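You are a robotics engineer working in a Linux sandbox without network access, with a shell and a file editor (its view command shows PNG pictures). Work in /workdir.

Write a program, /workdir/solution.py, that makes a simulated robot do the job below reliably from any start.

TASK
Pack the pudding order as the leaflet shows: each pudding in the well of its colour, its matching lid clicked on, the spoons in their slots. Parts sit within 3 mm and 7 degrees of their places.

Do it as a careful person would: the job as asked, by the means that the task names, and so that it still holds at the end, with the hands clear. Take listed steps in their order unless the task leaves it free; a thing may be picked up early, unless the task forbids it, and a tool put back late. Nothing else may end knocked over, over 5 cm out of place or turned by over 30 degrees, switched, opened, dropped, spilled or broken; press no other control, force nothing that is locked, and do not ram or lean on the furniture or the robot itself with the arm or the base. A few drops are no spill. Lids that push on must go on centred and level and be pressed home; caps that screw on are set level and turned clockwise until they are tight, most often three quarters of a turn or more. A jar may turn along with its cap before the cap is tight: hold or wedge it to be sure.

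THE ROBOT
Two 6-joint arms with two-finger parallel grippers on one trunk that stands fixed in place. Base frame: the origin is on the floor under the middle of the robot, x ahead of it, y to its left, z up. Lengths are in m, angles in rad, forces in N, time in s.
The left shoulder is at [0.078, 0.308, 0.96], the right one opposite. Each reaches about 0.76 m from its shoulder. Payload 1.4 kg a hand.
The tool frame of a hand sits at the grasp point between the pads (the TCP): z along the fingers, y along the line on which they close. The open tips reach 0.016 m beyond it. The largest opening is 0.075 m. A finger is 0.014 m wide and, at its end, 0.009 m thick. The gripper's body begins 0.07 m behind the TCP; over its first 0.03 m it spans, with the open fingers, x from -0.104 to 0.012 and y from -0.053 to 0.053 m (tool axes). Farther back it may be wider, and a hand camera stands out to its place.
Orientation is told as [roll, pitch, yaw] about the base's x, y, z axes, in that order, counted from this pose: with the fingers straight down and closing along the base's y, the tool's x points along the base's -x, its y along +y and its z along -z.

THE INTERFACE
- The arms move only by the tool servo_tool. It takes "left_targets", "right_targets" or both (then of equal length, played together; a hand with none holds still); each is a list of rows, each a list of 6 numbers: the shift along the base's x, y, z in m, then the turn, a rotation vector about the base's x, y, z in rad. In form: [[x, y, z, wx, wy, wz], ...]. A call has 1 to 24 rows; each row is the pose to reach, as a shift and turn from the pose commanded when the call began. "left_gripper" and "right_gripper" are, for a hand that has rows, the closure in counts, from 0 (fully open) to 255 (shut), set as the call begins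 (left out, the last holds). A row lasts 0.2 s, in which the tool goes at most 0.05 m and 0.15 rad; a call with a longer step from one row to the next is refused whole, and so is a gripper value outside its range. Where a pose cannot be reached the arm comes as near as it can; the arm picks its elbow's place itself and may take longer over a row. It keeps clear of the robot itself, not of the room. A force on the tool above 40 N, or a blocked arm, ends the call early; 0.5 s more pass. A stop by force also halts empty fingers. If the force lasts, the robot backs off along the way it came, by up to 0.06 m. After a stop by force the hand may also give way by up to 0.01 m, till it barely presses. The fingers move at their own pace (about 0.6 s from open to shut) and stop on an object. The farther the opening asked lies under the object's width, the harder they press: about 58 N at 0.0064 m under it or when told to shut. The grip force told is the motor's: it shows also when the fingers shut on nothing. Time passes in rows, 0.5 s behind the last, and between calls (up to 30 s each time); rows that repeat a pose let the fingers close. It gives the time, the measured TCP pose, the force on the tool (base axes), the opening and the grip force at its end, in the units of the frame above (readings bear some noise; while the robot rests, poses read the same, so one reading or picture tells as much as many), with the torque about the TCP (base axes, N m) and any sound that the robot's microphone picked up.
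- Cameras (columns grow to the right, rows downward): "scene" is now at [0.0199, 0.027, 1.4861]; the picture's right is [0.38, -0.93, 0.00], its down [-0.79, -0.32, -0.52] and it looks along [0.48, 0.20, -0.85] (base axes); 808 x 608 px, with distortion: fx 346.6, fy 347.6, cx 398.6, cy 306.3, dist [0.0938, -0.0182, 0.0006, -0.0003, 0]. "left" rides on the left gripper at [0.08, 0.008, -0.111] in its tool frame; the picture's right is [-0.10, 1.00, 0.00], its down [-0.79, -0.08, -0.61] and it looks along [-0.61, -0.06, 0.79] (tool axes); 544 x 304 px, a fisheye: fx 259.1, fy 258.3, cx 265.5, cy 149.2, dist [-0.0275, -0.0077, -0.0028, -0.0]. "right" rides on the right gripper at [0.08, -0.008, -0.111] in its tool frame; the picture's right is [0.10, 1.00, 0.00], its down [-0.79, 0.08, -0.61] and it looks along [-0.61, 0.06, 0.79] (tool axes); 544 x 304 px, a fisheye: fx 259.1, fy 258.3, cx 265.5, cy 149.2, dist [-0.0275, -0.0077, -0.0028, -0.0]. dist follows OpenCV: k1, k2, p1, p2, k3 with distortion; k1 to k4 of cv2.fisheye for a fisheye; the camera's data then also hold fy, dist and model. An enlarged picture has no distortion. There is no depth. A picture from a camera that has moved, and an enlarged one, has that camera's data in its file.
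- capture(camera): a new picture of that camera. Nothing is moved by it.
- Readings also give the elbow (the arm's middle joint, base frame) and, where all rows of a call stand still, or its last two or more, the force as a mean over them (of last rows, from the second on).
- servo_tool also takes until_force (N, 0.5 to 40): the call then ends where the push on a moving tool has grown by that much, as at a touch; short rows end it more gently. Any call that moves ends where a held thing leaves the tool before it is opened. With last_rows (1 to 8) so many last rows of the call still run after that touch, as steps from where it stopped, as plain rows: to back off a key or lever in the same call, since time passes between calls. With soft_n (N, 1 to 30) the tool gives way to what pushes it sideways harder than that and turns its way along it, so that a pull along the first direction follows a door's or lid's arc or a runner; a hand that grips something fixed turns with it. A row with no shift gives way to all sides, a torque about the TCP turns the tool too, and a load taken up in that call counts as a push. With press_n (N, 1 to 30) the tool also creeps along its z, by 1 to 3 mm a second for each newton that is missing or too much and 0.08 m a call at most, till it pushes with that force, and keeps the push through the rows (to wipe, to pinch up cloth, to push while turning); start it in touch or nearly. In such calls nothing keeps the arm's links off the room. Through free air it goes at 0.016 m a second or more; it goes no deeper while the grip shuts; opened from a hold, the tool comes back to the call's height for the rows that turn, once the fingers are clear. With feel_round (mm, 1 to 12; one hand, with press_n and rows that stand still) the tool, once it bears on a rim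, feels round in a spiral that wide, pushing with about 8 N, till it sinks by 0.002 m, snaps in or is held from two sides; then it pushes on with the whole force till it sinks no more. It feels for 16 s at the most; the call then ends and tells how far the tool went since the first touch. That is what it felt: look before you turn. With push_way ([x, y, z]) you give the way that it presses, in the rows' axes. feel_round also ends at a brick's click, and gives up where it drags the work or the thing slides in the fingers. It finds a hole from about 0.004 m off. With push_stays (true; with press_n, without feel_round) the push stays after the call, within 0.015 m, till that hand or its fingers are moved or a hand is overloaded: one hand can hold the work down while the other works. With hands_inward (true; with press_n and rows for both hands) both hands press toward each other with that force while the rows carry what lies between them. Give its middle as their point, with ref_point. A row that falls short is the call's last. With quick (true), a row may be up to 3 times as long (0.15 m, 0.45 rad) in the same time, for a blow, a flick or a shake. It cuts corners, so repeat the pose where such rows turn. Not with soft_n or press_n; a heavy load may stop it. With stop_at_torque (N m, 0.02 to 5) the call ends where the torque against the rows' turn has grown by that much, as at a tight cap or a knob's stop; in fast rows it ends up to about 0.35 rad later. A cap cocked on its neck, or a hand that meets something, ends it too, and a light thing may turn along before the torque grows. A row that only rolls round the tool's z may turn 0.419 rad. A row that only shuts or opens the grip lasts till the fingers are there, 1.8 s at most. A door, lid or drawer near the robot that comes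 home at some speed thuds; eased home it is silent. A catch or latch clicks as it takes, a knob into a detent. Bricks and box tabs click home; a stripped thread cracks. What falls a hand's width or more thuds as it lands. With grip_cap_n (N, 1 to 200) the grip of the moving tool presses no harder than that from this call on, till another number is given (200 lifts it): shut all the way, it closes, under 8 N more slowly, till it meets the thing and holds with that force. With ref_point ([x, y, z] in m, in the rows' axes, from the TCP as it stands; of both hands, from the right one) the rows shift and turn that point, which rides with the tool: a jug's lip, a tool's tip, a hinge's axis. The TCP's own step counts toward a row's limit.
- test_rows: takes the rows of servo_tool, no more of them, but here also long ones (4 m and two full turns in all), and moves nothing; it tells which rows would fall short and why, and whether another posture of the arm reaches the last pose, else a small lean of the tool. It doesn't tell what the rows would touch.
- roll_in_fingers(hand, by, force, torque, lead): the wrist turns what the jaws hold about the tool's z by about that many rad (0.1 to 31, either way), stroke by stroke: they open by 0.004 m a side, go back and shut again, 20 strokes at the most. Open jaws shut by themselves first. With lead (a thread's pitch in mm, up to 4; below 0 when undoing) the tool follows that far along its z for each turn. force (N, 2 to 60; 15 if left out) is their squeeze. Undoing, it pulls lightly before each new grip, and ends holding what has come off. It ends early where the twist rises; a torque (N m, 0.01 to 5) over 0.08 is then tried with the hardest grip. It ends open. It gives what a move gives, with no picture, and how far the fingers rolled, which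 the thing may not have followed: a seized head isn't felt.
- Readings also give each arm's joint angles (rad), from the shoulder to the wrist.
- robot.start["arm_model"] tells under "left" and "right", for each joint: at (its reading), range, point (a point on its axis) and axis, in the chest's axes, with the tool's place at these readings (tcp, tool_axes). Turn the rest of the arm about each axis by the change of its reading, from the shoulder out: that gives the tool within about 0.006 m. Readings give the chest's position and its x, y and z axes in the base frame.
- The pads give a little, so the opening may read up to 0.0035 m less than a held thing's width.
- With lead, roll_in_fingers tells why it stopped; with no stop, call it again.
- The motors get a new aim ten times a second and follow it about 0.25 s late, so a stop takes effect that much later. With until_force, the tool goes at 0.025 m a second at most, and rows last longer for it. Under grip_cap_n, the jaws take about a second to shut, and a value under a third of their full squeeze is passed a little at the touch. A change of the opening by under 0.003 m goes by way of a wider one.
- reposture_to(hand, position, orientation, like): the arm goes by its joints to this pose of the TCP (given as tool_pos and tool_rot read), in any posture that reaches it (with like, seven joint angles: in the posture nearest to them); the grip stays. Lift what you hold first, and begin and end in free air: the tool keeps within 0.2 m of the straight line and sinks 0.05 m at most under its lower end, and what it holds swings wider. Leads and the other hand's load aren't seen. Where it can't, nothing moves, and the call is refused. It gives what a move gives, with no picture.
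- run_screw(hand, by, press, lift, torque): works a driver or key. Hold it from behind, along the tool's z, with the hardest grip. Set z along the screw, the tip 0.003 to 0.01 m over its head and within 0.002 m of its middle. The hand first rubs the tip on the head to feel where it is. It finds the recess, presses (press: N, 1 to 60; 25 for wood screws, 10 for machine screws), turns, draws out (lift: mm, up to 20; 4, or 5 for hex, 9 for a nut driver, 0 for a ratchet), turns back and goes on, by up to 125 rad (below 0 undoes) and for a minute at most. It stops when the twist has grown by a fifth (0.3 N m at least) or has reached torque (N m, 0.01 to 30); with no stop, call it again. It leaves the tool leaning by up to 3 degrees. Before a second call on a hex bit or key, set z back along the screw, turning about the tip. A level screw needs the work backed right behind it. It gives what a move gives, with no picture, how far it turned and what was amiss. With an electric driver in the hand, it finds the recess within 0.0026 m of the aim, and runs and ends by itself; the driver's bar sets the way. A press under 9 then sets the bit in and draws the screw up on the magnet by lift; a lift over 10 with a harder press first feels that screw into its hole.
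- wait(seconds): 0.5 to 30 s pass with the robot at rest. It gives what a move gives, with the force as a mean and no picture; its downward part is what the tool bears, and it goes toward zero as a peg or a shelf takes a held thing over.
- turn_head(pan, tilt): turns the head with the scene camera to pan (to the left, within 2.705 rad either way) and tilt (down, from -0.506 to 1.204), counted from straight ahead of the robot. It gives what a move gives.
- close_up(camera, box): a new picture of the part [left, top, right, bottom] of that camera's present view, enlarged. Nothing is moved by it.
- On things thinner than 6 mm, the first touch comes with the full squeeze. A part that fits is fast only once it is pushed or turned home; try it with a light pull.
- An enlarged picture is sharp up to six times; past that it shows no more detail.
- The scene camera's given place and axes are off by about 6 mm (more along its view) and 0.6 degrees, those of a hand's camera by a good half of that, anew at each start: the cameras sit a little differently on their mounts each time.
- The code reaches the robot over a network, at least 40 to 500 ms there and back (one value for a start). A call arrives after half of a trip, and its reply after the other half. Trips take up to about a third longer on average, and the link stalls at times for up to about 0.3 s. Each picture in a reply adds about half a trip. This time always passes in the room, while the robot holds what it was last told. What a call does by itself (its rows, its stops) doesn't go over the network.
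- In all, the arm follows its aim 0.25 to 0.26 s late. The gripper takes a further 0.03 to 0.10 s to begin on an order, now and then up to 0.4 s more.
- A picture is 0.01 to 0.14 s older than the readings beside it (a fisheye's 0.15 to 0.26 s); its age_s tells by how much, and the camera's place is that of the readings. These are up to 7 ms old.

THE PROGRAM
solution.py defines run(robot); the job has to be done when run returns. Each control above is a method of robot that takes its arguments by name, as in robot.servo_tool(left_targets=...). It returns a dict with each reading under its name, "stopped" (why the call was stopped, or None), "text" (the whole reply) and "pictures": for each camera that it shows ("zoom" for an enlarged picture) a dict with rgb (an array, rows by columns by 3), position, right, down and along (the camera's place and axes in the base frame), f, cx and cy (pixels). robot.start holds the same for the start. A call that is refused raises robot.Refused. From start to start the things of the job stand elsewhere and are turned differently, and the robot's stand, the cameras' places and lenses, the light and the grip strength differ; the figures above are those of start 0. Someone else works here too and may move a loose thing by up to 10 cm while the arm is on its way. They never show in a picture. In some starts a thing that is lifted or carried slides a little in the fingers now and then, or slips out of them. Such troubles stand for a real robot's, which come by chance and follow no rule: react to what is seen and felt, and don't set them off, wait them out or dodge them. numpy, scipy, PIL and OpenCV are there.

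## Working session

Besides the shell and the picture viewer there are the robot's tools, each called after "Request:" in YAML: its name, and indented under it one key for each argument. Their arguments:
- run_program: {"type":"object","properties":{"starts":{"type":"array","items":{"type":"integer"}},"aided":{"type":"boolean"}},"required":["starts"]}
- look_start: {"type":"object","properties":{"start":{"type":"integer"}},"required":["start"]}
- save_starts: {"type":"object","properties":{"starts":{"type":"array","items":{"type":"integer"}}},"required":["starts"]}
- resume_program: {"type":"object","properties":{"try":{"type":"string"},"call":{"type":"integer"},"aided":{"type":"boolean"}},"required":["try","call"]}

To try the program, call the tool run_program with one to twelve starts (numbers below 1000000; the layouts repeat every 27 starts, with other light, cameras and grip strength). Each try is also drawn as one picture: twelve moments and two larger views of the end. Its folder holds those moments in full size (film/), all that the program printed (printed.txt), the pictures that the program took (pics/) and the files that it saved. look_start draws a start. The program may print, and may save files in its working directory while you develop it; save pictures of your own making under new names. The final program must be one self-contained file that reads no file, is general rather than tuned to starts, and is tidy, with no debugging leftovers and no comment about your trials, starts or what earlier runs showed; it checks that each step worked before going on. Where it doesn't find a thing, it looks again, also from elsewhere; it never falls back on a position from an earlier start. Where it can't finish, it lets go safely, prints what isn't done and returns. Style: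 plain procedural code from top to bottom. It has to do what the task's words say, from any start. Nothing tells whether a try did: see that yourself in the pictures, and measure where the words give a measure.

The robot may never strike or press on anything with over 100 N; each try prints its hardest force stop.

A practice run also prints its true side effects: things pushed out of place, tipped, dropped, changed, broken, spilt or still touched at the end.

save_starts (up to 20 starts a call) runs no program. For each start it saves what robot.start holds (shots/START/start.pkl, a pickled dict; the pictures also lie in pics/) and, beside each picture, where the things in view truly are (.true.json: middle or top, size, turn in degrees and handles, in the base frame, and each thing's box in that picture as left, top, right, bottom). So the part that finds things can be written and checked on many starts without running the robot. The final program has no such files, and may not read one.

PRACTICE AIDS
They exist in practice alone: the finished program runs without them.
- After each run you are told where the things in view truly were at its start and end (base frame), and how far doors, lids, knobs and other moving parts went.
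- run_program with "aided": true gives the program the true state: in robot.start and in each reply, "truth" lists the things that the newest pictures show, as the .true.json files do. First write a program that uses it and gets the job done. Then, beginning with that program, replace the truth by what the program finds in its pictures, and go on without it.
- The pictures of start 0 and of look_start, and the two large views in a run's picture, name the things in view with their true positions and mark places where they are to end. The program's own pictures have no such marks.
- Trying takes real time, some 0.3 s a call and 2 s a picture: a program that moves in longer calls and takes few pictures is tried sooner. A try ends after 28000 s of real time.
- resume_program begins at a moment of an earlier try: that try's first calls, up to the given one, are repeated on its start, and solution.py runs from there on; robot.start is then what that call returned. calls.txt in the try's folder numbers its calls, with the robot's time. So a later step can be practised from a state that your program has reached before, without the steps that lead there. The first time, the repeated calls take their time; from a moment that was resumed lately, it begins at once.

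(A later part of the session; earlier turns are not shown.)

```bash
cd /workdir; cat src/70_job.py
```

```text
# ---------------------------------------------------------------- picking and placing

def corners_of(pose, kind):
    half = 0.012 if kind == "spoon" else 0.03
    return placed(pose, [(x, y, z) for x in (-half, half) for y in (-half, half) for z in (0, HEIGHT[kind])])


def release(robot, world, station):
    """Open the fingers a little and draw the hand back."""
    arm = station["arm"]
    world[arm]["holds"] = None
    servo(robot, world, arm, [np.zeros(6)], opening_for(station["grasp"], PUT_MARGIN), grip_cap_n=FULL_GRIP)
    glide(robot, world, arm, [shifted(world["poses"]["hand", arm], station["way"] * 0.05)], speed=0.1)


def pick(robot, world, name, station):
    """Check the part from close by, move in and close the fingers on it."""
    arm, grasp, hand, poses = station["arm"], station["grasp"], world[station["arm"]], world["poses"]
    planned, standoff = poses[name], 0.06 if name[0] == "lid" else 0.045

    def tool(distance):
        return shifted(poses[name] @ station["turn"] @ grasp["tool"], station["way"] * distance)

    expected = strain(world, arm, tool(0)[None])[0]
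    travel(robot, world, arm, tool(standoff), opening_for(grasp, PICK_MARGIN))
    for _ in range(3):
        if name not in look(robot, world, arm, corners_of(poses[name], name[0]), name):
            forget(world, name)
            raise Setback("it is not where it was seen")
        if length(poses[name][:3, 3] - planned[:3, 3]) > 0.012:
            raise Setback("it has been moved")
        if strain(world, arm, tool(0)[None])[0] > min(1.0, max(0.75, expected + 0.15)):
            raise Setback("it is a farther stretch than it seemed")
        off = twist_between(poses["hand", arm], tool(standoff))
        if length(np.cross(off[:3], station["way"])) < 0.01 and length(off[3:]) < 0.04:
            break
        glide(robot, world, arm, [tool(standoff)])

    # A stretched arm moves by fits and starts, so it goes in a few corrected steps and looks once more.
    steps = (0.035, 0.024, 0.012) if strain(world, arm, tool(0)[None])[0] > 0.4 else ()
    glide(robot, world, arm, [tool(0.035)] + [tool(0.002)] * (not steps), speed=0.08)
    for distance in steps:
        home_in(robot, world, arm, tool(distance), 0.004)
    if steps:
        look(robot, world, arm, corners_of(poses[name], name[0]), name)
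    if length(home_in(robot, world, arm, tool(0), 0.0025) / (0.005, 0.005, 0.007)) > 1:
        raise Setback("the fingers do not get to it")
    grip = inverse(poses["hand", arm]) @ poses[name] @ station["turn"]
    servo(robot, world, arm, [np.zeros(6)], 0.0, grip_cap_n=grasp["force"])
    if hand["opening"] < EMPTY_OPENING or abs(hand["opening"] - grasp["width"]) > 0.006:
        raise Setback("the fingers did not close on it")
    grip[1, 3] -= placed(grip, grasp["tool"][:3, 3])[1]
    hand.update({"holds": name, "grip": grip, "held width": hand["opening"]})
    world["holder"][name] = ("hand", arm)
    world["snapped"].discard(name)


def lift(robot, world, station):
    """Draw the held part straight up from its site, in corrected steps as long as it could jam."""
    arm, poses, site = station["arm"], world["poses"], station["site"]
    name, depth = world[arm]["holds"], depth_in(site["holder"])
    start, resting = poses["hand", arm], site["pose"][2, 3]
    for _ in range(8):
        height = poses[name][2, 3] - resting
        if height > depth + 0.008:
            return
        goal = height + 0.02 if height < depth - 0.015 else depth + 0.022
        goal += poses["hand", arm][2, 3] - height - start[2, 3]
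        glide(robot, world, arm, [shifted(start, UP * goal)], speed=0.08)
    raise Setback("it does not come free")


def press_home(robot, world, arm, name, seat):
    """Lower the held part onto its seat, press lightly and ease off again. Tells whether it got there. A spoon
    that catches would turn in the fingers and wedge, so it is hardly pressed; once half in, it drops by itself."""
    must_snap = name[0] == "lid" and seat[2, 3] > BOARD_Z + LID_SEAT
    limit, enough = (0.011, 0.014) if name[0] == "spoon" else (0.04 if must_snap else 0.025, 0.007)
    pressing = 0.0
    for _ in range(10):
        off = seat[:3, 3] - world["poses"][name][:3, 3]
        arrived = name in world["snapped"] if must_snap else off[2] > -0.003 and pressing > 0.004
        if arrived or pressing > limit - 0.004:
            break
        distance = np.clip(0.01 - off[2], 0.004, limit - max(0, pressing))
        aside = 0.5 * off.clip(-0.002, 0.002) * (1, 1, 0) * (off[2] > -0.02 or pressing > 0.003)
        pressing += push(robot, world, arm, -UP, distance, aside)
    if pressing > 0.004:
        push(robot, world, arm, UP, pressing)
    return name in world["snapped"] if must_snap else world["poses"][name][2, 3] - seat[2, 3] < enough


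def put(robot, world, name, station):
    """Carry the held part over a site, line it up by sight, press it in and let go."""
    arm, hand, poses, holder = station["arm"], world[station["arm"]], world["poses"], station["site"]["holder"]
    mouth, within = depth_in(holder), {"spoon": 0.001, "cup": 0.002, "lid": 0.001}[name[0]] if holder else 0.005
    # A tilted hand gives way forward when it meets something, so a spoon is aimed a little short.
    short = pose_of([0, -0.0018 * station["grasp"]["tool"][1, 2] * (name[0] == "spoon"), 0])

    def seat(height=0.0):
        return shifted((site_in(poses, holder) if holder else station["site"])["pose"] @ station["turn"], UP * height)

    def tool(height):
        return seat(mouth + height) @ short @ inverse(hand["grip"])

    travel(robot, world, arm, tool(0.022))
    for attempt in range(10 if name[0] == "spoon" else 5):
        points = np.vstack([corners_of(poses[name], name[0]), ball(seat()[:3, 3], 0.04), ball(seat(-0.03)[:3, 3], 0.04)])
        hidden = not holder or not in_sight(poses, arm, holder)
        seen = look(robot, world, arm, np.vstack([points, ball(seat()[:3, 3], 0.08 * hidden)]), holder)
        off = twist_between(poses[name], seat(mouth) @ short)
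        if name not in seen or not (hidden or holder in seen) or length(off[:2]) > 0.012 or length(off[3:]) > 0.06:
            glide(robot, world, arm, [tool(0.022 + 0.015 * (name not in seen) * (attempt % 2 == 0))], speed=0.1)
            continue
        if off[2] < -0.012 or length(off[:2] @ seat()[:2, :2] / (0.0014, 0.002)) > 1:
            if off[2] < -0.012:
                glide(robot, world, arm, [tool(0.008)], speed=0.06)
            home_in(robot, world, arm, tool(0.005), (within, within, 0.005), hand["grip"][:3, 3])
            if name[0] == "spoon":
                continue
        if press_home(robot, world, arm, name, seat()):
            poses[name], world["holder"][name] = seat(), holder
            return release(robot, world, station)
        lift(robot, world, {**station, "site": {"pose": seat(0.004), "holder": holder}})
    raise Setback("it does not go into its place" if name in seen else "it is not seen in the hand")


def still_held(robot, world, arm):
    """Whether the hand still has its part. The pads may close all the way on a spoon, so that takes a look."""
    hand, name = world[arm], world[arm]["holds"]
    if name:
        take_readings(world, robot.wait(seconds=1))
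        hand["held width"] = hand["opening"]
        if hand["opening"] < EMPTY_OPENING and name not in look(robot, world, arm, corners_of(world["poses"][name], name[0])):
            hand["holds"] = None
            forget(world, name)
    return bool(hand["holds"])


def set_down(robot, world, arm):
    """Lower the held part until it rests on whatever is below."""
    name, pressing = world[arm]["holds"], 0.0
    while pressing < 0.018 and world["poses"][name][2, 3] > BOARD_Z - 0.02:
        pressing += push(robot, world, arm, -UP, 0.012)
    push(robot, world, arm, UP, pressing)


def carry(robot, world, name, source, target):
    """Bring the held part to its target. If it will not go in, it is taken back to where it came from."""
    for station in (target, target, source):
        try:
            lift(robot, world, source)
            put(robot, world, name, station)
        except Setback:
            if not still_held(robot, world, source["arm"]):
                raise
        else:
            if station is target:
                return
            raise Setback("it does not go into its place")
    set_down(robot, world, source["arm"])
    raise Setback("it goes neither into its place nor back")


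def transfer(robot, world, plan):
    """Move a part as planned. Whatever happens, the hand ends up empty."""
    name, arm = plan["name"], plan["pick"]["arm"]
    try:
        pick(robot, world, name, plan["pick"])
        carry(robot, world, name, plan["pick"], plan["put"])
    except (Setback, robot.Refused):
        world["failed"].append((name, arm, id(plan["pick"]["grasp"])))
        if world[arm]["holds"]:
            forget(world, name)
        release(robot, world, plan["pick"])
        raise


def draw_board(robot, world, plan):
    """Pull the board by a stand, let go, and find where it has got to with all that is on it."""
    stand, arm, way, poses = plan["name"], plan["pick"]["arm"], plan["way"], world["poses"]
    before, gone, pulling = dict(poses), 0.0, 0.0
    try:
        pick(robot, world, stand, plan["pick"])
        while gone < BOARD_PULL - 0.003 and pulling < 0.08:
            pulling += push(robot, world, arm, way, 0.008 if gone < BOARD_PULL - 0.012 else 0.004)
            gone = (middle(poses, stand) - middle(before, stand)) @ way
        push(robot, world, arm, -way, pulling)
    finally:
        world["board drawn"] = gone > 0.012
        before = with_board_moved(before, pose_of(gone * way))
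        poses.update({name: before[name] for name in named(before, "board", "stand", *CARRIER, *PARTS)})
        world["holder"].pop(stand, None)
        release(robot, world, plan["pick"])
    park(robot, world, arm)
    find_carrier(robot, world)
    after = with_board_moved(before, poses[PLATE] @ inverse(before[PLATE]))
    poses.update({name: after[name] for name in named(before, "board", "stand", *PARTS)})
    if not world["board drawn"]:
        raise Setback("the board does not slide")


# ---------------------------------------------------------------- the job

MOST_FAILURES = 5


def hover(robot, world, arm, place):
    """Bring the open hand to where its camera looks down at a place. Tells whether the arm has such a pose."""
    outward = unit((place - ARM_BASE[arm]) * (1, 1, 0))
    tools = np.array([pose_of(place + 0.17 * UP - (0.17 * np.tan(tilt + 0.38) - 0.035) * outward,
                              tool_axes(np.arctan2(outward[1], outward[0]), tilt)) for tilt in np.arange(-0.3, 0.8, 0.1)])
    usable = (strain(world, arm, tools) < 0.3) & (clearance(world["poses"], tools, hand_spheres(FULL_OPENING)) > 0.025)
    if usable.any():
        travel(robot, world, arm, tools[usable][0], FULL_OPENING)
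    return usable.any()


def calibrate(robot, world, arm, name):
    """Before a hand's first job, measure how its camera sits and how far off it reads, at the carrier or the part."""
    for place in (middle(world["poses"], PLATE), world["poses"][name][:3, 3]):
        if hover(robot, world, arm, place):
            calibrate_mount(robot, world, arm)
            if look(robot, world, arm, ball(place, 0.11)):
                world[arm]["calibrated"] = True
                return
    raise Setback(f"the {arm} hand does not find its bearings")


def search_by_hand(robot, world, wanted):
    """Look over the board with the hands' cameras for parts that the scene camera does not show."""
    poses = world["poses"]
    places = [placed(poses[BOARD], (x, y, 0)) for y in (-0.22, 0.22, 0.0) for x in (-0.08, 0.055, 0.19)]
    for place in places:
        if all(name in poses for name in wanted):
            return
        arm, other = sorted(ARMS, key=lambda side: length(place - ARM_BASE[side]))
        park(robot, world, other)
        if hover(robot, world, arm, place):
            look(robot, world, arm, ball(place, 0.14))
            view = take_view(robot, world, arm, ball(place, 0.17))
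            for name in sorted(set(wanted) - set(poses), key=lambda part: part[0]):
                seek(world, [view], name)


def note_done(world, seen):
    """Count those of these parts as done that sit in their places as they should."""
    poses = world["poses"]
    for name in named(seen, *PARTS):
        holder = world["holder"].get(name)
        if holder == ("cup", name[1]) and name in world["snapped"]:
            world["done"].add(name)
        elif holder and (holder[0] == "slot" or holder == ("well", name[1])):
            off = middle(poses, name) - middle({name: site_in(poses, holder)["pose"]}, name)
            if length(off) < 0.003 and lean(poses[name]) < np.radians(6):
                world["done"].add(name)


def take_stock(robot, world, failures):
    """Clear the view and find all parts. Gives those that can be packed next, in the leaflet's order."""
    def clear_view():
        for arm in ARMS:
            park(robot, world, arm)

    clear_view()
    note_done(world, survey(robot, world))
    missing = [name for name in ORDER if name not in world["poses"] and failures[name] < MOST_FAILURES]
    if missing:
        world["hidden"].update(missing)
        search_by_hand(robot, world, missing)
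        failures.update(name for name in missing if name not in world["poses"])
        clear_view()
    return [name for name in ORDER if name not in world["done"] and failures[name] < MOST_FAILURES
            and (name[0] != "lid" or ("cup", name[1]) in world["done"])]


def next_step(world, waiting):
    """The part to pack next, and its holder. The spoons are alike, so any of them may go into any slot."""
    name = waiting[0]
    spoons = [spoon for spoon in named(waiting, "spoon") if spoon in world["poses"]]
    if not spoons:
        return name, (HOME[name[0]], name[1])
    for spoon in spoons:
        if world["holder"][spoon] in named(world["poses"], "slot"):
            return spoon, world["holder"][spoon]
    return next_spoon(world, spoons, vacant(world, "slot"))


def pack(robot, world, name, holder):
    """Make the next move toward putting a part into its holder, and check the result."""
    if name not in world["poses"]:
        raise Setback("it is not found")
    plan = plan_step(world, name, holder)
    if plan["cost"] == np.inf:
        raise Setback("it is out of reach")
    if not world[plan["pick"]["arm"]]["calibrated"]:
        return calibrate(robot, world, plan["pick"]["arm"], plan["name"])
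    if plan["name"][0] == "stand":
        return draw_board(robot, world, plan)
    transfer(robot, world, plan)
    if plan["put"]["site"]["holder"] == holder:
        note_done(world, look(robot, world, plan["put"]["arm"], corners_of(world["poses"][name], name[0]), name))
        if name not in world["done"]:
            raise Setback("it is not seen to sit right")


def run(robot):
    world, failures = new_world(robot.start), collections.Counter()
    for _ in range(60):
        name = ("the", "survey")
        try:
            waiting = take_stock(robot, world, failures)
            if not waiting:
                break
            name, holder = next_step(world, waiting)
            pack(robot, world, name, holder)
        except (Setback, robot.Refused) as setback:
            print(*name, "-", setback)
            failures[name] += 1
            if failures["the", "survey"] >= MOST_FAILURES:
                break
    left = [f"{kind} {label}" for kind, label in ORDER if (kind, label) not in world["done"]]
    print("Not packed: " + ", ".join(left) if left else "The order is packed.")
```

```bash
cd /workdir; cat src/20_shapes.py src/30_see.py
```

```text
# ---------------------------------------------------------------- shapes
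# An edge sample is a row of five vectors: its point, its direction, a normal that must face the camera and
# one that must not for it to show, and its cue: how the colour on its left differs from that on its right.

TOP, BOTTOM, OUTSIDE, INSIDE, CHAMFER, ANY = (0, 1), (0, -1), (1, 0), (-1, 0), (0.6, 0.8), (0, 0)
BRIGHTER, UNKNOWN = np.ones(3), np.zeros(3)
BIRCH = np.array([0.7, 0.3, -0.65])


def outline(radius, half_x=0.0, half_y=0.0, count=64):
    angles = (np.arange(count) + 0.5) * 2 * np.pi / count
    circle = np.c_[np.cos(angles), np.sin(angles)]
    return np.sign(circle) * (half_x, half_y) + radius * circle


def line_edges(starts, ends, facing, averted, cue):
    counts = np.maximum(1, np.round(length(ends - starts) / 0.002)).astype(int)
    shares = np.concatenate([(np.arange(count) + 0.5) / count for count in counts])[:, None]
    rows = np.stack(np.broadcast_arrays(starts, ends - starts, facing, averted, unit(cue)), 1).repeat(counts, 0)
    rows[:, 0] += shares * rows[:, 1]
    rows[:, 1] = unit(rows[:, 1])
    return rows


def rim_edges(points, height, facing, averted, cue):
    """A level, counter-clockwise rim. Its normals are given by their outward and upward parts."""
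    starts = np.c_[points, np.full(len(points), height)]
    ends = np.roll(starts, -1, 0)
    out = unit(np.cross(ends - starts, UP))
    return line_edges(starts, ends, facing[0] * out + facing[1] * UP, averted[0] * out + averted[1] * UP, cue)


def side_edges(lower, low, upper, high, cue):
    """The silhouettes of a wall between two rims."""
    starts, ends = np.c_[lower, np.full(len(lower), low)], np.c_[upper, np.full(len(upper), high)]
    after = unit(np.cross(np.roll(starts, -1, 0) - starts, ends - starts))
    before = np.roll(after, 1, 0)
    return np.vstack([line_edges(starts, ends, before, after, cue), line_edges(starts, ends, after, before, -cue)])


def slab_edges(points, low, high, cue):
    return np.vstack([rim_edges(points, high, TOP, OUTSIDE, cue), rim_edges(points, high, OUTSIDE, TOP, -cue),
                      rim_edges(points, low, OUTSIDE, BOTTOM, cue), rim_edges(points, low, BOTTOM, OUTSIDE, -cue),
                      side_edges(points, low, points, high, cue)])


def cup_edges(tint):
    def wall(height):
        return outline(0.0221 + 0.081 * height)

    return np.vstack([rim_edges(outline(0.0254), 0.0548, INSIDE, ANY, tint),
                      rim_edges(outline(0.0257), 0.06, TOP, INSIDE, tint),
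                      rim_edges(outline(0.027), 0.0598, TOP, OUTSIDE, UNKNOWN),
                      rim_edges(outline(0.027), 0.0598, OUTSIDE, TOP, UNKNOWN),
                      rim_edges(wall(0.0547), 0.0547, OUTSIDE, ANY, -tint),
                      rim_edges(wall(0.022), 0.022, OUTSIDE, ANY, tint),
                      rim_edges(wall(0.0116), 0.0116, OUTSIDE, ANY, -tint),
                      rim_edges(wall(0.0), 0.001, OUTSIDE, BOTTOM, tint),
                      side_edges(wall(0.022), 0.022, wall(0.052), 0.052, tint)])


def lid_edges(tint):
    top, skirt = outline(0.0282), outline(0.03)
    return np.vstack([rim_edges(top, 0.014, TOP, CHAMFER, tint), rim_edges(top, 0.014, CHAMFER, ANY, UNKNOWN),
                      rim_edges(skirt, 0.0123, CHAMFER, OUTSIDE, tint), rim_edges(skirt, 0.0123, OUTSIDE, ANY, UNKNOWN),
                      rim_edges(skirt, 0, OUTSIDE, BOTTOM, tint), side_edges(skirt, 0.001, skirt, 0.012, tint)])


def well_edges(tint):
    return np.vstack([rim_edges(outline(0.034), FLOOR, (1, 0.2), ANY, UNKNOWN),
                      side_edges(outline(0.034), FLOOR, outline(0.03), 0.028, UNKNOWN),
                      rim_edges(outline(0.03), 0.028, TOP, ANY, UNKNOWN),
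                      rim_edges(outline(0.0269), 0.028, TOP, ANY, -BRIGHTER),
                      rim_edges(outline(0.0245), 0.025, (-0.65, 0.76), ANY, -BRIGHTER),
                      rim_edges(outline(0.018, count=32), FLOOR, TOP, ANY, tint)])


def spoon_edges():
    bowl, tip = np.linspace(-1.149, np.pi + 1.149, 33), np.linspace(-0.0045, 0.0045, 19)
    shape = np.vstack([np.c_[tip, np.interp(np.abs(tip), (0.003, 0.0045), (0, 0.004))],
                       np.c_[0.011 * np.cos(bowl), 0.0787 + 0.0159 * np.sin(bowl)]])
    edges = slab_edges(shape, -0.00125, 0.00125, BIRCH)
    edges[:, :4] = np.roll(edges[:, :4], 1, 2)
    return edges


def finger_edges(side):
    """The outline of a fingertip as the hand's camera sees it; the origin is on the pad."""
    corners = np.array([(-0.02, 0, -0.0028), (-0.006, 0, 0.015), (0.006, 0, 0.0152), (0.006, 0.0023, 0.0152),
                        (0.006, 0.0069, -0.0098), (0.006, 0.012, -0.0225)]) * (1, side, 1)
    return line_edges(corners[:-1], corners[1:], np.array([1.0, 0, -1]), 0 * UP, side * BRIGHTER)


@functools.cache
def edges_of(name):
    kind, label = name
    tint = np.array(COLOURS.get(name, (0, 0, 0)), float)
    tint -= 0.8 * tint.mean()
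    if kind in ("cup", "lid", "well"):
        return {"cup": cup_edges, "lid": lid_edges, "well": well_edges}[kind](tint)
    if kind == "spoon":
        return spoon_edges()
    if kind == "finger":
        return finger_edges(label[1])
    if kind == "stand":
        return slab_edges(outline(0.003, 0.0044, 0.0073, 16), 0, 0.0282, -BRIGHTER)
    if kind == "slot":
        return np.vstack([rim_edges(outline(0.003, 0.0035, 0.0069, 8), 0.0318, TOP, ANY, BRIGHTER),
                          rim_edges(outline(0.001, 0.0031, 0.0062, 4), 0.032, TOP, ANY, -BRIGHTER)])
    edges = rim_edges(outline(0.0123, 0.0901, 0.0777, 24), FLOOR, TOP, ANY, UNKNOWN)
    return edges[(np.abs(edges[:, 0, :2]) > (0.068, 0.056)).all(1)]


def distance_to(kind, points):
    """The distance of points, given in a thing's own frame, from that thing; negative inside it."""
    x, y, z = np.moveaxis(points, -1, 0)
    nearest = np.inf
    for half_x, half_y, radius, bore, bottom, top in BLOCKS[kind]:
        along, across = np.abs(x) - half_x, np.abs(y) - half_y
        beside = np.hypot(np.maximum(along, 0), np.maximum(across, 0)) + np.minimum(np.maximum(along, across), 0)
        beside = np.maximum(beside - radius, bore - beside) if bore else beside - radius
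        above = np.maximum(z - top, bottom - z)
        gap = np.hypot(np.maximum(beside, 0), np.maximum(above, 0)) + np.minimum(np.maximum(beside, above), 0)
        nearest = np.minimum(nearest, gap)
    return nearest


def blocks_view(name, points):
    """Which of these points, given in a thing's own frame, lie inside it."""
    if name[0] != "finger":
        return distance_to(name[0], points) < 0
    x, y, z = np.moveaxis(points * (1, name[1][1], 1), -1, 0)
    return ((z < 0.019) & (z > -0.07) & (x < 0.008) & (x > np.minimum(z - 0.025, 2 * z))
            & (y > -0.0015) & (y < np.maximum(0.0075 - 0.18 * z, 0.005 - 0.45 * z)))


# ---------------------------------------------------------------- pictures

def camera_pose(picture):
    return squared_up(pose_of(picture["position"], np.array([picture["right"], picture["down"], picture["along"]]).T))


def close_up(robot, world, camera, points):
    """An enlarged picture that takes in these points, as far as the camera can see them."""
    lens, name = robot.start["pictures"][camera], ("camera", camera)
    size, centre = np.array(lens["rgb"].shape[1::-1]), np.array([lens["cx"], lens["cy"]])
    local = seen_from(world["poses"][name], points)
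    flat = np.clip(local[:, :2] / np.maximum(local[:, 2:], 0.01), -1.4, 1.4)

    def raw_pixels(spots):
        radius = length(spots)
        bent = np.arctan(radius) if lens["model"] == "fisheye" else radius
        bent = bent * (1 + lens["dist"][0] * bent ** 2 + lens["dist"][1] * bent ** 4)
        return centre + lens["f"] * unit(spots) * bent[:, None]

    low, high = flat.min(0), flat.max(0)
    aim, half = (low + high) / 2, np.maximum((high - low) / 2, 0.1)
    if camera != "scene":
        # A hand's close-up is a square as wide as its box, so a wider box also sees farther up and down.
        aim[1] = np.clip(aim[1], -0.5, 0.5)
        half = np.array([max(half[0], aim[1] - low[1], high[1] - aim[1]), 0.08])
    corners = raw_pixels(aim + half * np.array([(-1, -1), (1, -1), (1, 1), (-1, 1)]))
    box = np.r_[np.clip(corners.min(0), 0, size - 24), np.clip(corners.max(0), 24, size)]
    picture = robot.close_up(camera=camera, box=box.round().astype(int).tolist())["pictures"]["zoom"]
    return {"camera": name, "given": camera_pose(picture), "f": picture["f"],
            "centre": np.array([picture["cx"], picture["cy"]]),
            "image": cv2.GaussianBlur(picture["rgb"].astype(np.float32) + 8, (0, 0), 0.8)}


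def ball(centre, radius):
    return centre + radius * np.vstack([np.eye(3), -np.eye(3)])


def project(poses, view, points):
    local = seen_from(poses[view["camera"]], points)
    return view["f"] * local[..., :2] / np.maximum(local[..., 2:], 1e-3) + view["centre"]


def in_picture(view, pixels, border=4):
    return ((pixels > border) & (pixels < np.array(view["image"].shape[1::-1]) - 1 - border)).all(-1)


def colours_at(view, pixels):
    pixels = pixels.astype(np.float32)
    return cv2.remap(view["image"], pixels[..., 0], pixels[..., 1], cv2.INTER_LINEAR, borderMode=cv2.BORDER_REPLICATE)


def unobstructed(poses, view, points, owner=None):
    """Which points no known thing hides from the camera."""
    rays = poses[view["camera"]][:3, 3] - points
    at_deck_level = points + rays * np.clip((DECK_Z - 0.002 - points[:, 2:]) / np.maximum(rays[:, 2:], 1e-3), 0, 1)
    far, rays, free = length(rays), unit(rays), distance_to("deck", at_deck_level) > 0
    for name in named(poses, *PARTS, "well", "slot", "stand", "finger"):
        if name == owner and name[0] != "well":
            continue
        offsets = middle(poses, name) - points
        radius = {"finger": 0.075, "slot": 0.021, "stand": 0.02, "well": 0.036}.get(name[0], 0.048)
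        closest = np.clip((offsets * rays).sum(1), 0, far)
        near = free & (length(offsets - rays * closest[:, None]) < radius)
        if near.any():
            steps = closest[near, None] + np.arange(-radius, radius, 0.0025)
            steps = np.clip(steps, 0.005 if name == owner else 0.001, far[near, None])
            passed = points[near, None] + steps[..., None] * rays[near, None]
            free[near] = ~blocks_view(name, seen_from(poses[name], passed)).any(1)
    return free


def visible_edges(poses, view, name):
    edges = edges_of(name)
    to_camera = seen_from(poses[name], poses[view["camera"]][:3, 3]) - edges[:, 0]
    edges = edges[((edges[:, 2] * to_camera).sum(1) > 0) & ((edges[:, 3] * to_camera).sum(1) <= 0)
                  & (np.abs((edges[:, 1] * unit(to_camera)).sum(1)) < 0.97)]
    edges = edges[in_picture(view, project(poses, view, placed(poses[name], edges[:, 0])))]
    return edges[unobstructed(poses, view, placed(poses[name], edges[:, 0]), name)]


def edges_in_picture(poses, view, name, edges):
    """The pixels of edge samples, and the unit normals that point to their left."""
    pixels = project(poses, view, placed(poses[name], edges[:, 0]))
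    along = unit(project(poses, view, placed(poses[name], edges[:, 0] + 1e-4 * edges[:, 1])) - pixels)
    return pixels, along[:, ::-1] * (1, -1)


def contrast(steps, cues):
    """How well colour steps (samples, ..., 3) speak for an edge: best if they follow the samples' cues."""
    anyway = np.where(cues.any(1), 0.35, 0.7).reshape(-1, *[1] * (steps.ndim - 2))
    return np.maximum(np.einsum("n...c,nc->n...", steps, cues), anyway * length(steps))


# ---------------------------------------------------------------- fitting
# A mover is a group of things that may be off together, by about so much along and about a frame's axes.
# A match ties edge samples of one thing to the places where one view may show them: for each sample a
# pixel, a normal, and a few offsets along that normal, each with a merit from 0 to 1.


def mover(names, frame, shift, tilt):
    return {"names": list(names), "frame": squared_up(frame), "moved": np.zeros(6),
            "sigma": np.r_[np.ones(3) * shift, np.ones(3) * tilt]}


def on_board_mover(poses, names, shift, yaw=1e-4):
    return mover(names, pose_of(middle(poses, names[0])), (shift, shift, 0.0002), (0.002, 0.002, yaw))


def nearby_edges(poses, view, name, reach):
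    """Match each visible sample to the best edges that lie within that distance of it."""
    edges = visible_edges(poses, view, name)
    if not len(edges):
        return []
    pixels, normals = edges_in_picture(poses, view, name, edges)
    scale = view["f"] / seen_from(poses[view["camera"]], placed(poses[name], edges[:, 0]))[:, 2].mean()
    grain = max(1.0, 0.0003 * scale)
    count = max(6, int(2 * reach * scale / grain)) + 2
    offsets = np.arange(-count, count + 1) / 2
    line = pixels[:, None] + grain * offsets[:, None] * normals[:, None]
    profile = sum(colours_at(view, line + slide * grain * normals[:, None, ::-1] * (1, -1)) for slide in (-1.5, 0, 1.5))
    strength = contrast(2 * (profile[:, 2:] - profile[:, :-2]) / (profile[:, 2:] + profile[:, :-2] + 60), edges[:, 4])
    before, here, after = strength[:, :-2], strength[:, 1:-1], strength[:, 2:]
    merits = np.where((here >= before) & (here > after), np.tanh(np.maximum(here - 0.012, 0) / 0.06), 0)
    offsets = offsets[2:-2] + (0.25 * (before - after) / np.minimum(before - 2 * here + after, -1e-6)).clip(-0.5, 0.5)
    best = np.arange(len(edges))[:, None], np.argsort(-merits)[:, :5]
    return [{"view": view, "name": name, "points": edges[:, 0], "pixels": pixels, "normals": normals / grain,
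             "offsets": offsets[best], "merits": merits[best]}]


def swept_edges(poses, view, names, span):
    """Match these things' edges as one pattern, which may lie up to span away across the line of sight."""
    shown = {name: visible_edges(poses, view, name) for name in names}
    stride = 1 + sum(map(len, shown.values())) // 220
    shown = {name: edges[::stride] for name, edges in shown.items() if len(edges)}
    if not shown:
        return []
    points = np.vstack([placed(poses[name], edges[:, 0]) for name, edges in shown.items()])
    cues = np.vstack([edges[:, 4] for edges in shown.values()]).astype(np.float32)

    # Look at the pattern square on, at one pixel a millimetre.
    eye = poses[view["camera"]]
    sight = unit(seen_from(eye, points)).mean(0)
    distance = np.median(length(points - eye[:3, 3]))
    aimed = turn(unit(np.cross(UP, sight)) * np.arccos(unit(sight)[2]))
    frontal = {"camera": "frontal", "f": 1000 * distance, "centre": np.zeros(2)}
    posed = {**poses, "frontal": eye @ pose_of(axes=aimed)}
    spots, normals = map(np.vstack, zip(*(edges_in_picture(posed, frontal, *item) for item in shown.items())))

    def original(pixels):
        rays = np.dstack([pixels, np.full(pixels.shape[:2], frontal["f"])]) @ aimed.T
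        return view["f"] * rays[..., :2] / np.maximum(rays[..., 2:], 1) + view["centre"]

    steps = int(1000 * span)
    spots = np.clip(spots, -400, 400)
    corner = np.floor(1.2 * spots.min(0).clip(max=0) - steps - 0.2 * np.abs(spots).max() - 2)
    size = 1.2 * spots.max(0).clip(min=0) + steps + 0.2 * np.abs(spots).max() + 3 - corner
    grid = np.dstack(np.meshgrid(np.arange(size[0]), np.arange(size[1]))) + corner
    smooth = {"image": cv2.GaussianBlur(view["image"], (0, 0), 0.5 * view["f"] / frontal["f"])}
    image = cv2.GaussianBlur(np.log(colours_at(smooth, original(grid))), (0, 0), 0.8)
    slopes = [np.lib.stride_tricks.sliding_window_view(slope, (2 * steps + 1, 2 * steps + 1), (0, 1))
              for slope in np.gradient(image, axis=(1, 0))]
    shifts = np.arange(-steps, steps + 1)
    likely = 1 - 0.2 * (shifts ** 2 + shifts[:, None] ** 2) / steps ** 2

    # A wide pattern is also tried a little turned, nearer and farther.
    extent = np.sqrt((spots ** 2).sum(1).mean())
    count = min(2, int(extent * span / distance / 3))
    variants = np.arange(-count, count + 1) * 0.2 * span / distance / max(count, 1)
    best = (-np.inf,)
    for roll, scale in itertools.product(2 * variants, 1 + variants):
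        tried = scale * spots @ turn(UP * roll)[:2, :2]
        columns, rows = np.clip(np.round(tried - corner - steps).astype(int), 0, np.array(slopes[0].shape[1::-1]) - 1).T
        across = sum(slope[rows, columns] * normal[:, None, None, None]
                     for slope, normal in zip(slopes, normals.T.astype(np.float32)))
        score = np.tanh(contrast(np.moveaxis(across, 1, -1), cues) / 0.04).mean(0) * likely
        row, column = np.unravel_index(score.argmax(), score.shape)
        best = max(best, (score.max(), (tried + (shifts[column], shifts[row])).tolist()))
    targets = np.split(original(np.array([best[1]]))[0], np.cumsum([len(edges) for edges in shown.values()]))
    return [{"view": view, "name": name, "points": edges[:, 0], "pixels": pixels, "normals": np.tile(way, (len(edges), 1)),
             "offsets": np.zeros((len(edges), 1)), "merits": np.full((len(edges), 1), 0.1)}
            for (name, edges), pixels in zip(shown.items(), targets) for way in np.eye(2)]


def misfits(poses, movers, match):
    """How far a match's samples lie from their edges, and how that changes as each mover goes by one sigma."""
    view, normals = match["view"], match["normals"]
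    points = placed(poses[match["name"]], match["points"])
    local = seen_from(poses[view["camera"]], points)
    errors = ((project(poses, view, points) - match["pixels"]) * normals).sum(1)[:, None] - match["offsets"]
    pulls = view["f"] / local[:, 2:] * np.c_[normals, -(normals * local[:, :2]).sum(1) / local[:, 2]]
    pulls = pulls @ poses[view["camera"]][:3, :3].T
    slopes = np.zeros((len(points), len(movers), 6))
    for number, one in enumerate(movers):
        if moves(one, match):
            axes, origin = one["frame"][:3, :3], one["frame"][:3, 3]
            slopes[:, number] = moves(one, match) * np.c_[pulls @ axes, np.cross(points - origin, pulls) @ axes] * one["sigma"]
    return errors, slopes.reshape(len(points), -1), match["merits"]


def moves(one, match):
    return (match["name"] in one["names"]) - (match["view"]["camera"] in one["names"])


def settle(poses, movers, matches, tolerances, tries=1):
    """Move the movers, as little as their sigmas suggest, so that the matches agree. Edges that run close
    together are easily mistaken for each other, so the best of several tries from scattered guesses counts."""
    rows = [misfits(poses, movers, match) for match in matches if any(moves(one, match) for one in movers)]
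    if not rows:
        return
    errors, slopes, merits = map(np.vstack, zip(*rows))
    moved, prior = np.concatenate([one["moved"] for one in movers]), np.eye(slopes.shape[1])
    scatter = np.linalg.cholesky(np.linalg.inv(prior / 2 + slopes.T @ slopes / len(slopes) / 36))
    steps = np.random.default_rng(0).normal(size=(tries, len(moved))) @ scatter.T * (np.arange(tries) > 0)[:, None]
    for tolerance in tolerances:
        off = errors + (steps @ slopes.T)[..., None]
        agreement = merits / (1 + (off / tolerance) ** 2) ** 2
        weights = (agreement * (agreement == agreement.max(2, keepdims=True))) / 4
        normal = prior + (slopes.T * weights.sum(2)[:, None]) @ slopes
        steps -= np.linalg.solve(normal, ((weights * off).sum(2) @ slopes + steps + moved)[..., None])[..., 0]
    best = steps[(agreement.max(2).sum(1) / 4 - ((steps + moved) ** 2).sum(1) / 2).argmax()]
    for one, step in zip(movers, best.reshape(-1, 6)):
        frame = one["frame"] @ pose_of((step * one["sigma"])[:3], turn((step * one["sigma"])[3:]))
        for name in one["names"]:
            poses[name] = frame @ inverse(one["frame"]) @ poses[name]
        one["frame"], one["moved"] = frame, one["moved"] + step


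def fit(poses, views, names, movers, sweeps=()):
    """Fit these things to the views. Each sweep (view, names, span) first finds some of them roughly.
    Gives the new poses and, for each camera and thing, how many edge samples should show and how many do."""
    def matched(reach):
        return [match for view in views for name in names for match in nearby_edges(poses, view, name, reach)]

    poses, rough = dict(poses), []
    for view, group, span in sweeps:
        rough = [match for match in rough if match["view"] is not view or match["name"] not in group]
        rough += swept_edges(poses, view, group, span)
        for _ in range(2):
            settle(poses, movers, rough, [np.inf])
    for reach, tries in ((0.007, 120), (0.0035, 40)):
        matches = matched(reach)
        for one in movers:
            settle(poses, [one], matches, (6, 4, 3, 2, 1.5, 1.5), tries)
    matches = matched(0.0012)
    for _ in range(2):
        settle(poses, movers, matches, (2, 1.5, 1.5))
    support = {(view["camera"][1], name): np.zeros(2) for view in views for name in names}
    for match in matches:
        errors, _, merits = misfits(poses, movers, match)
        support[match["view"]["camera"][1], match["name"]] += len(merits), ((np.abs(errors) < 1.2) & (merits > 0)).any(1).sum()
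    return poses, support


def backing(support, camera, names):
    """The share of these things' edge samples that a camera confirmed; small samples count for less."""
    expected, confirmed = sum((support.get((camera, name), 0) for name in names), np.zeros(2))
    return confirmed / max(expected, 0.5 * expected + 12)
```

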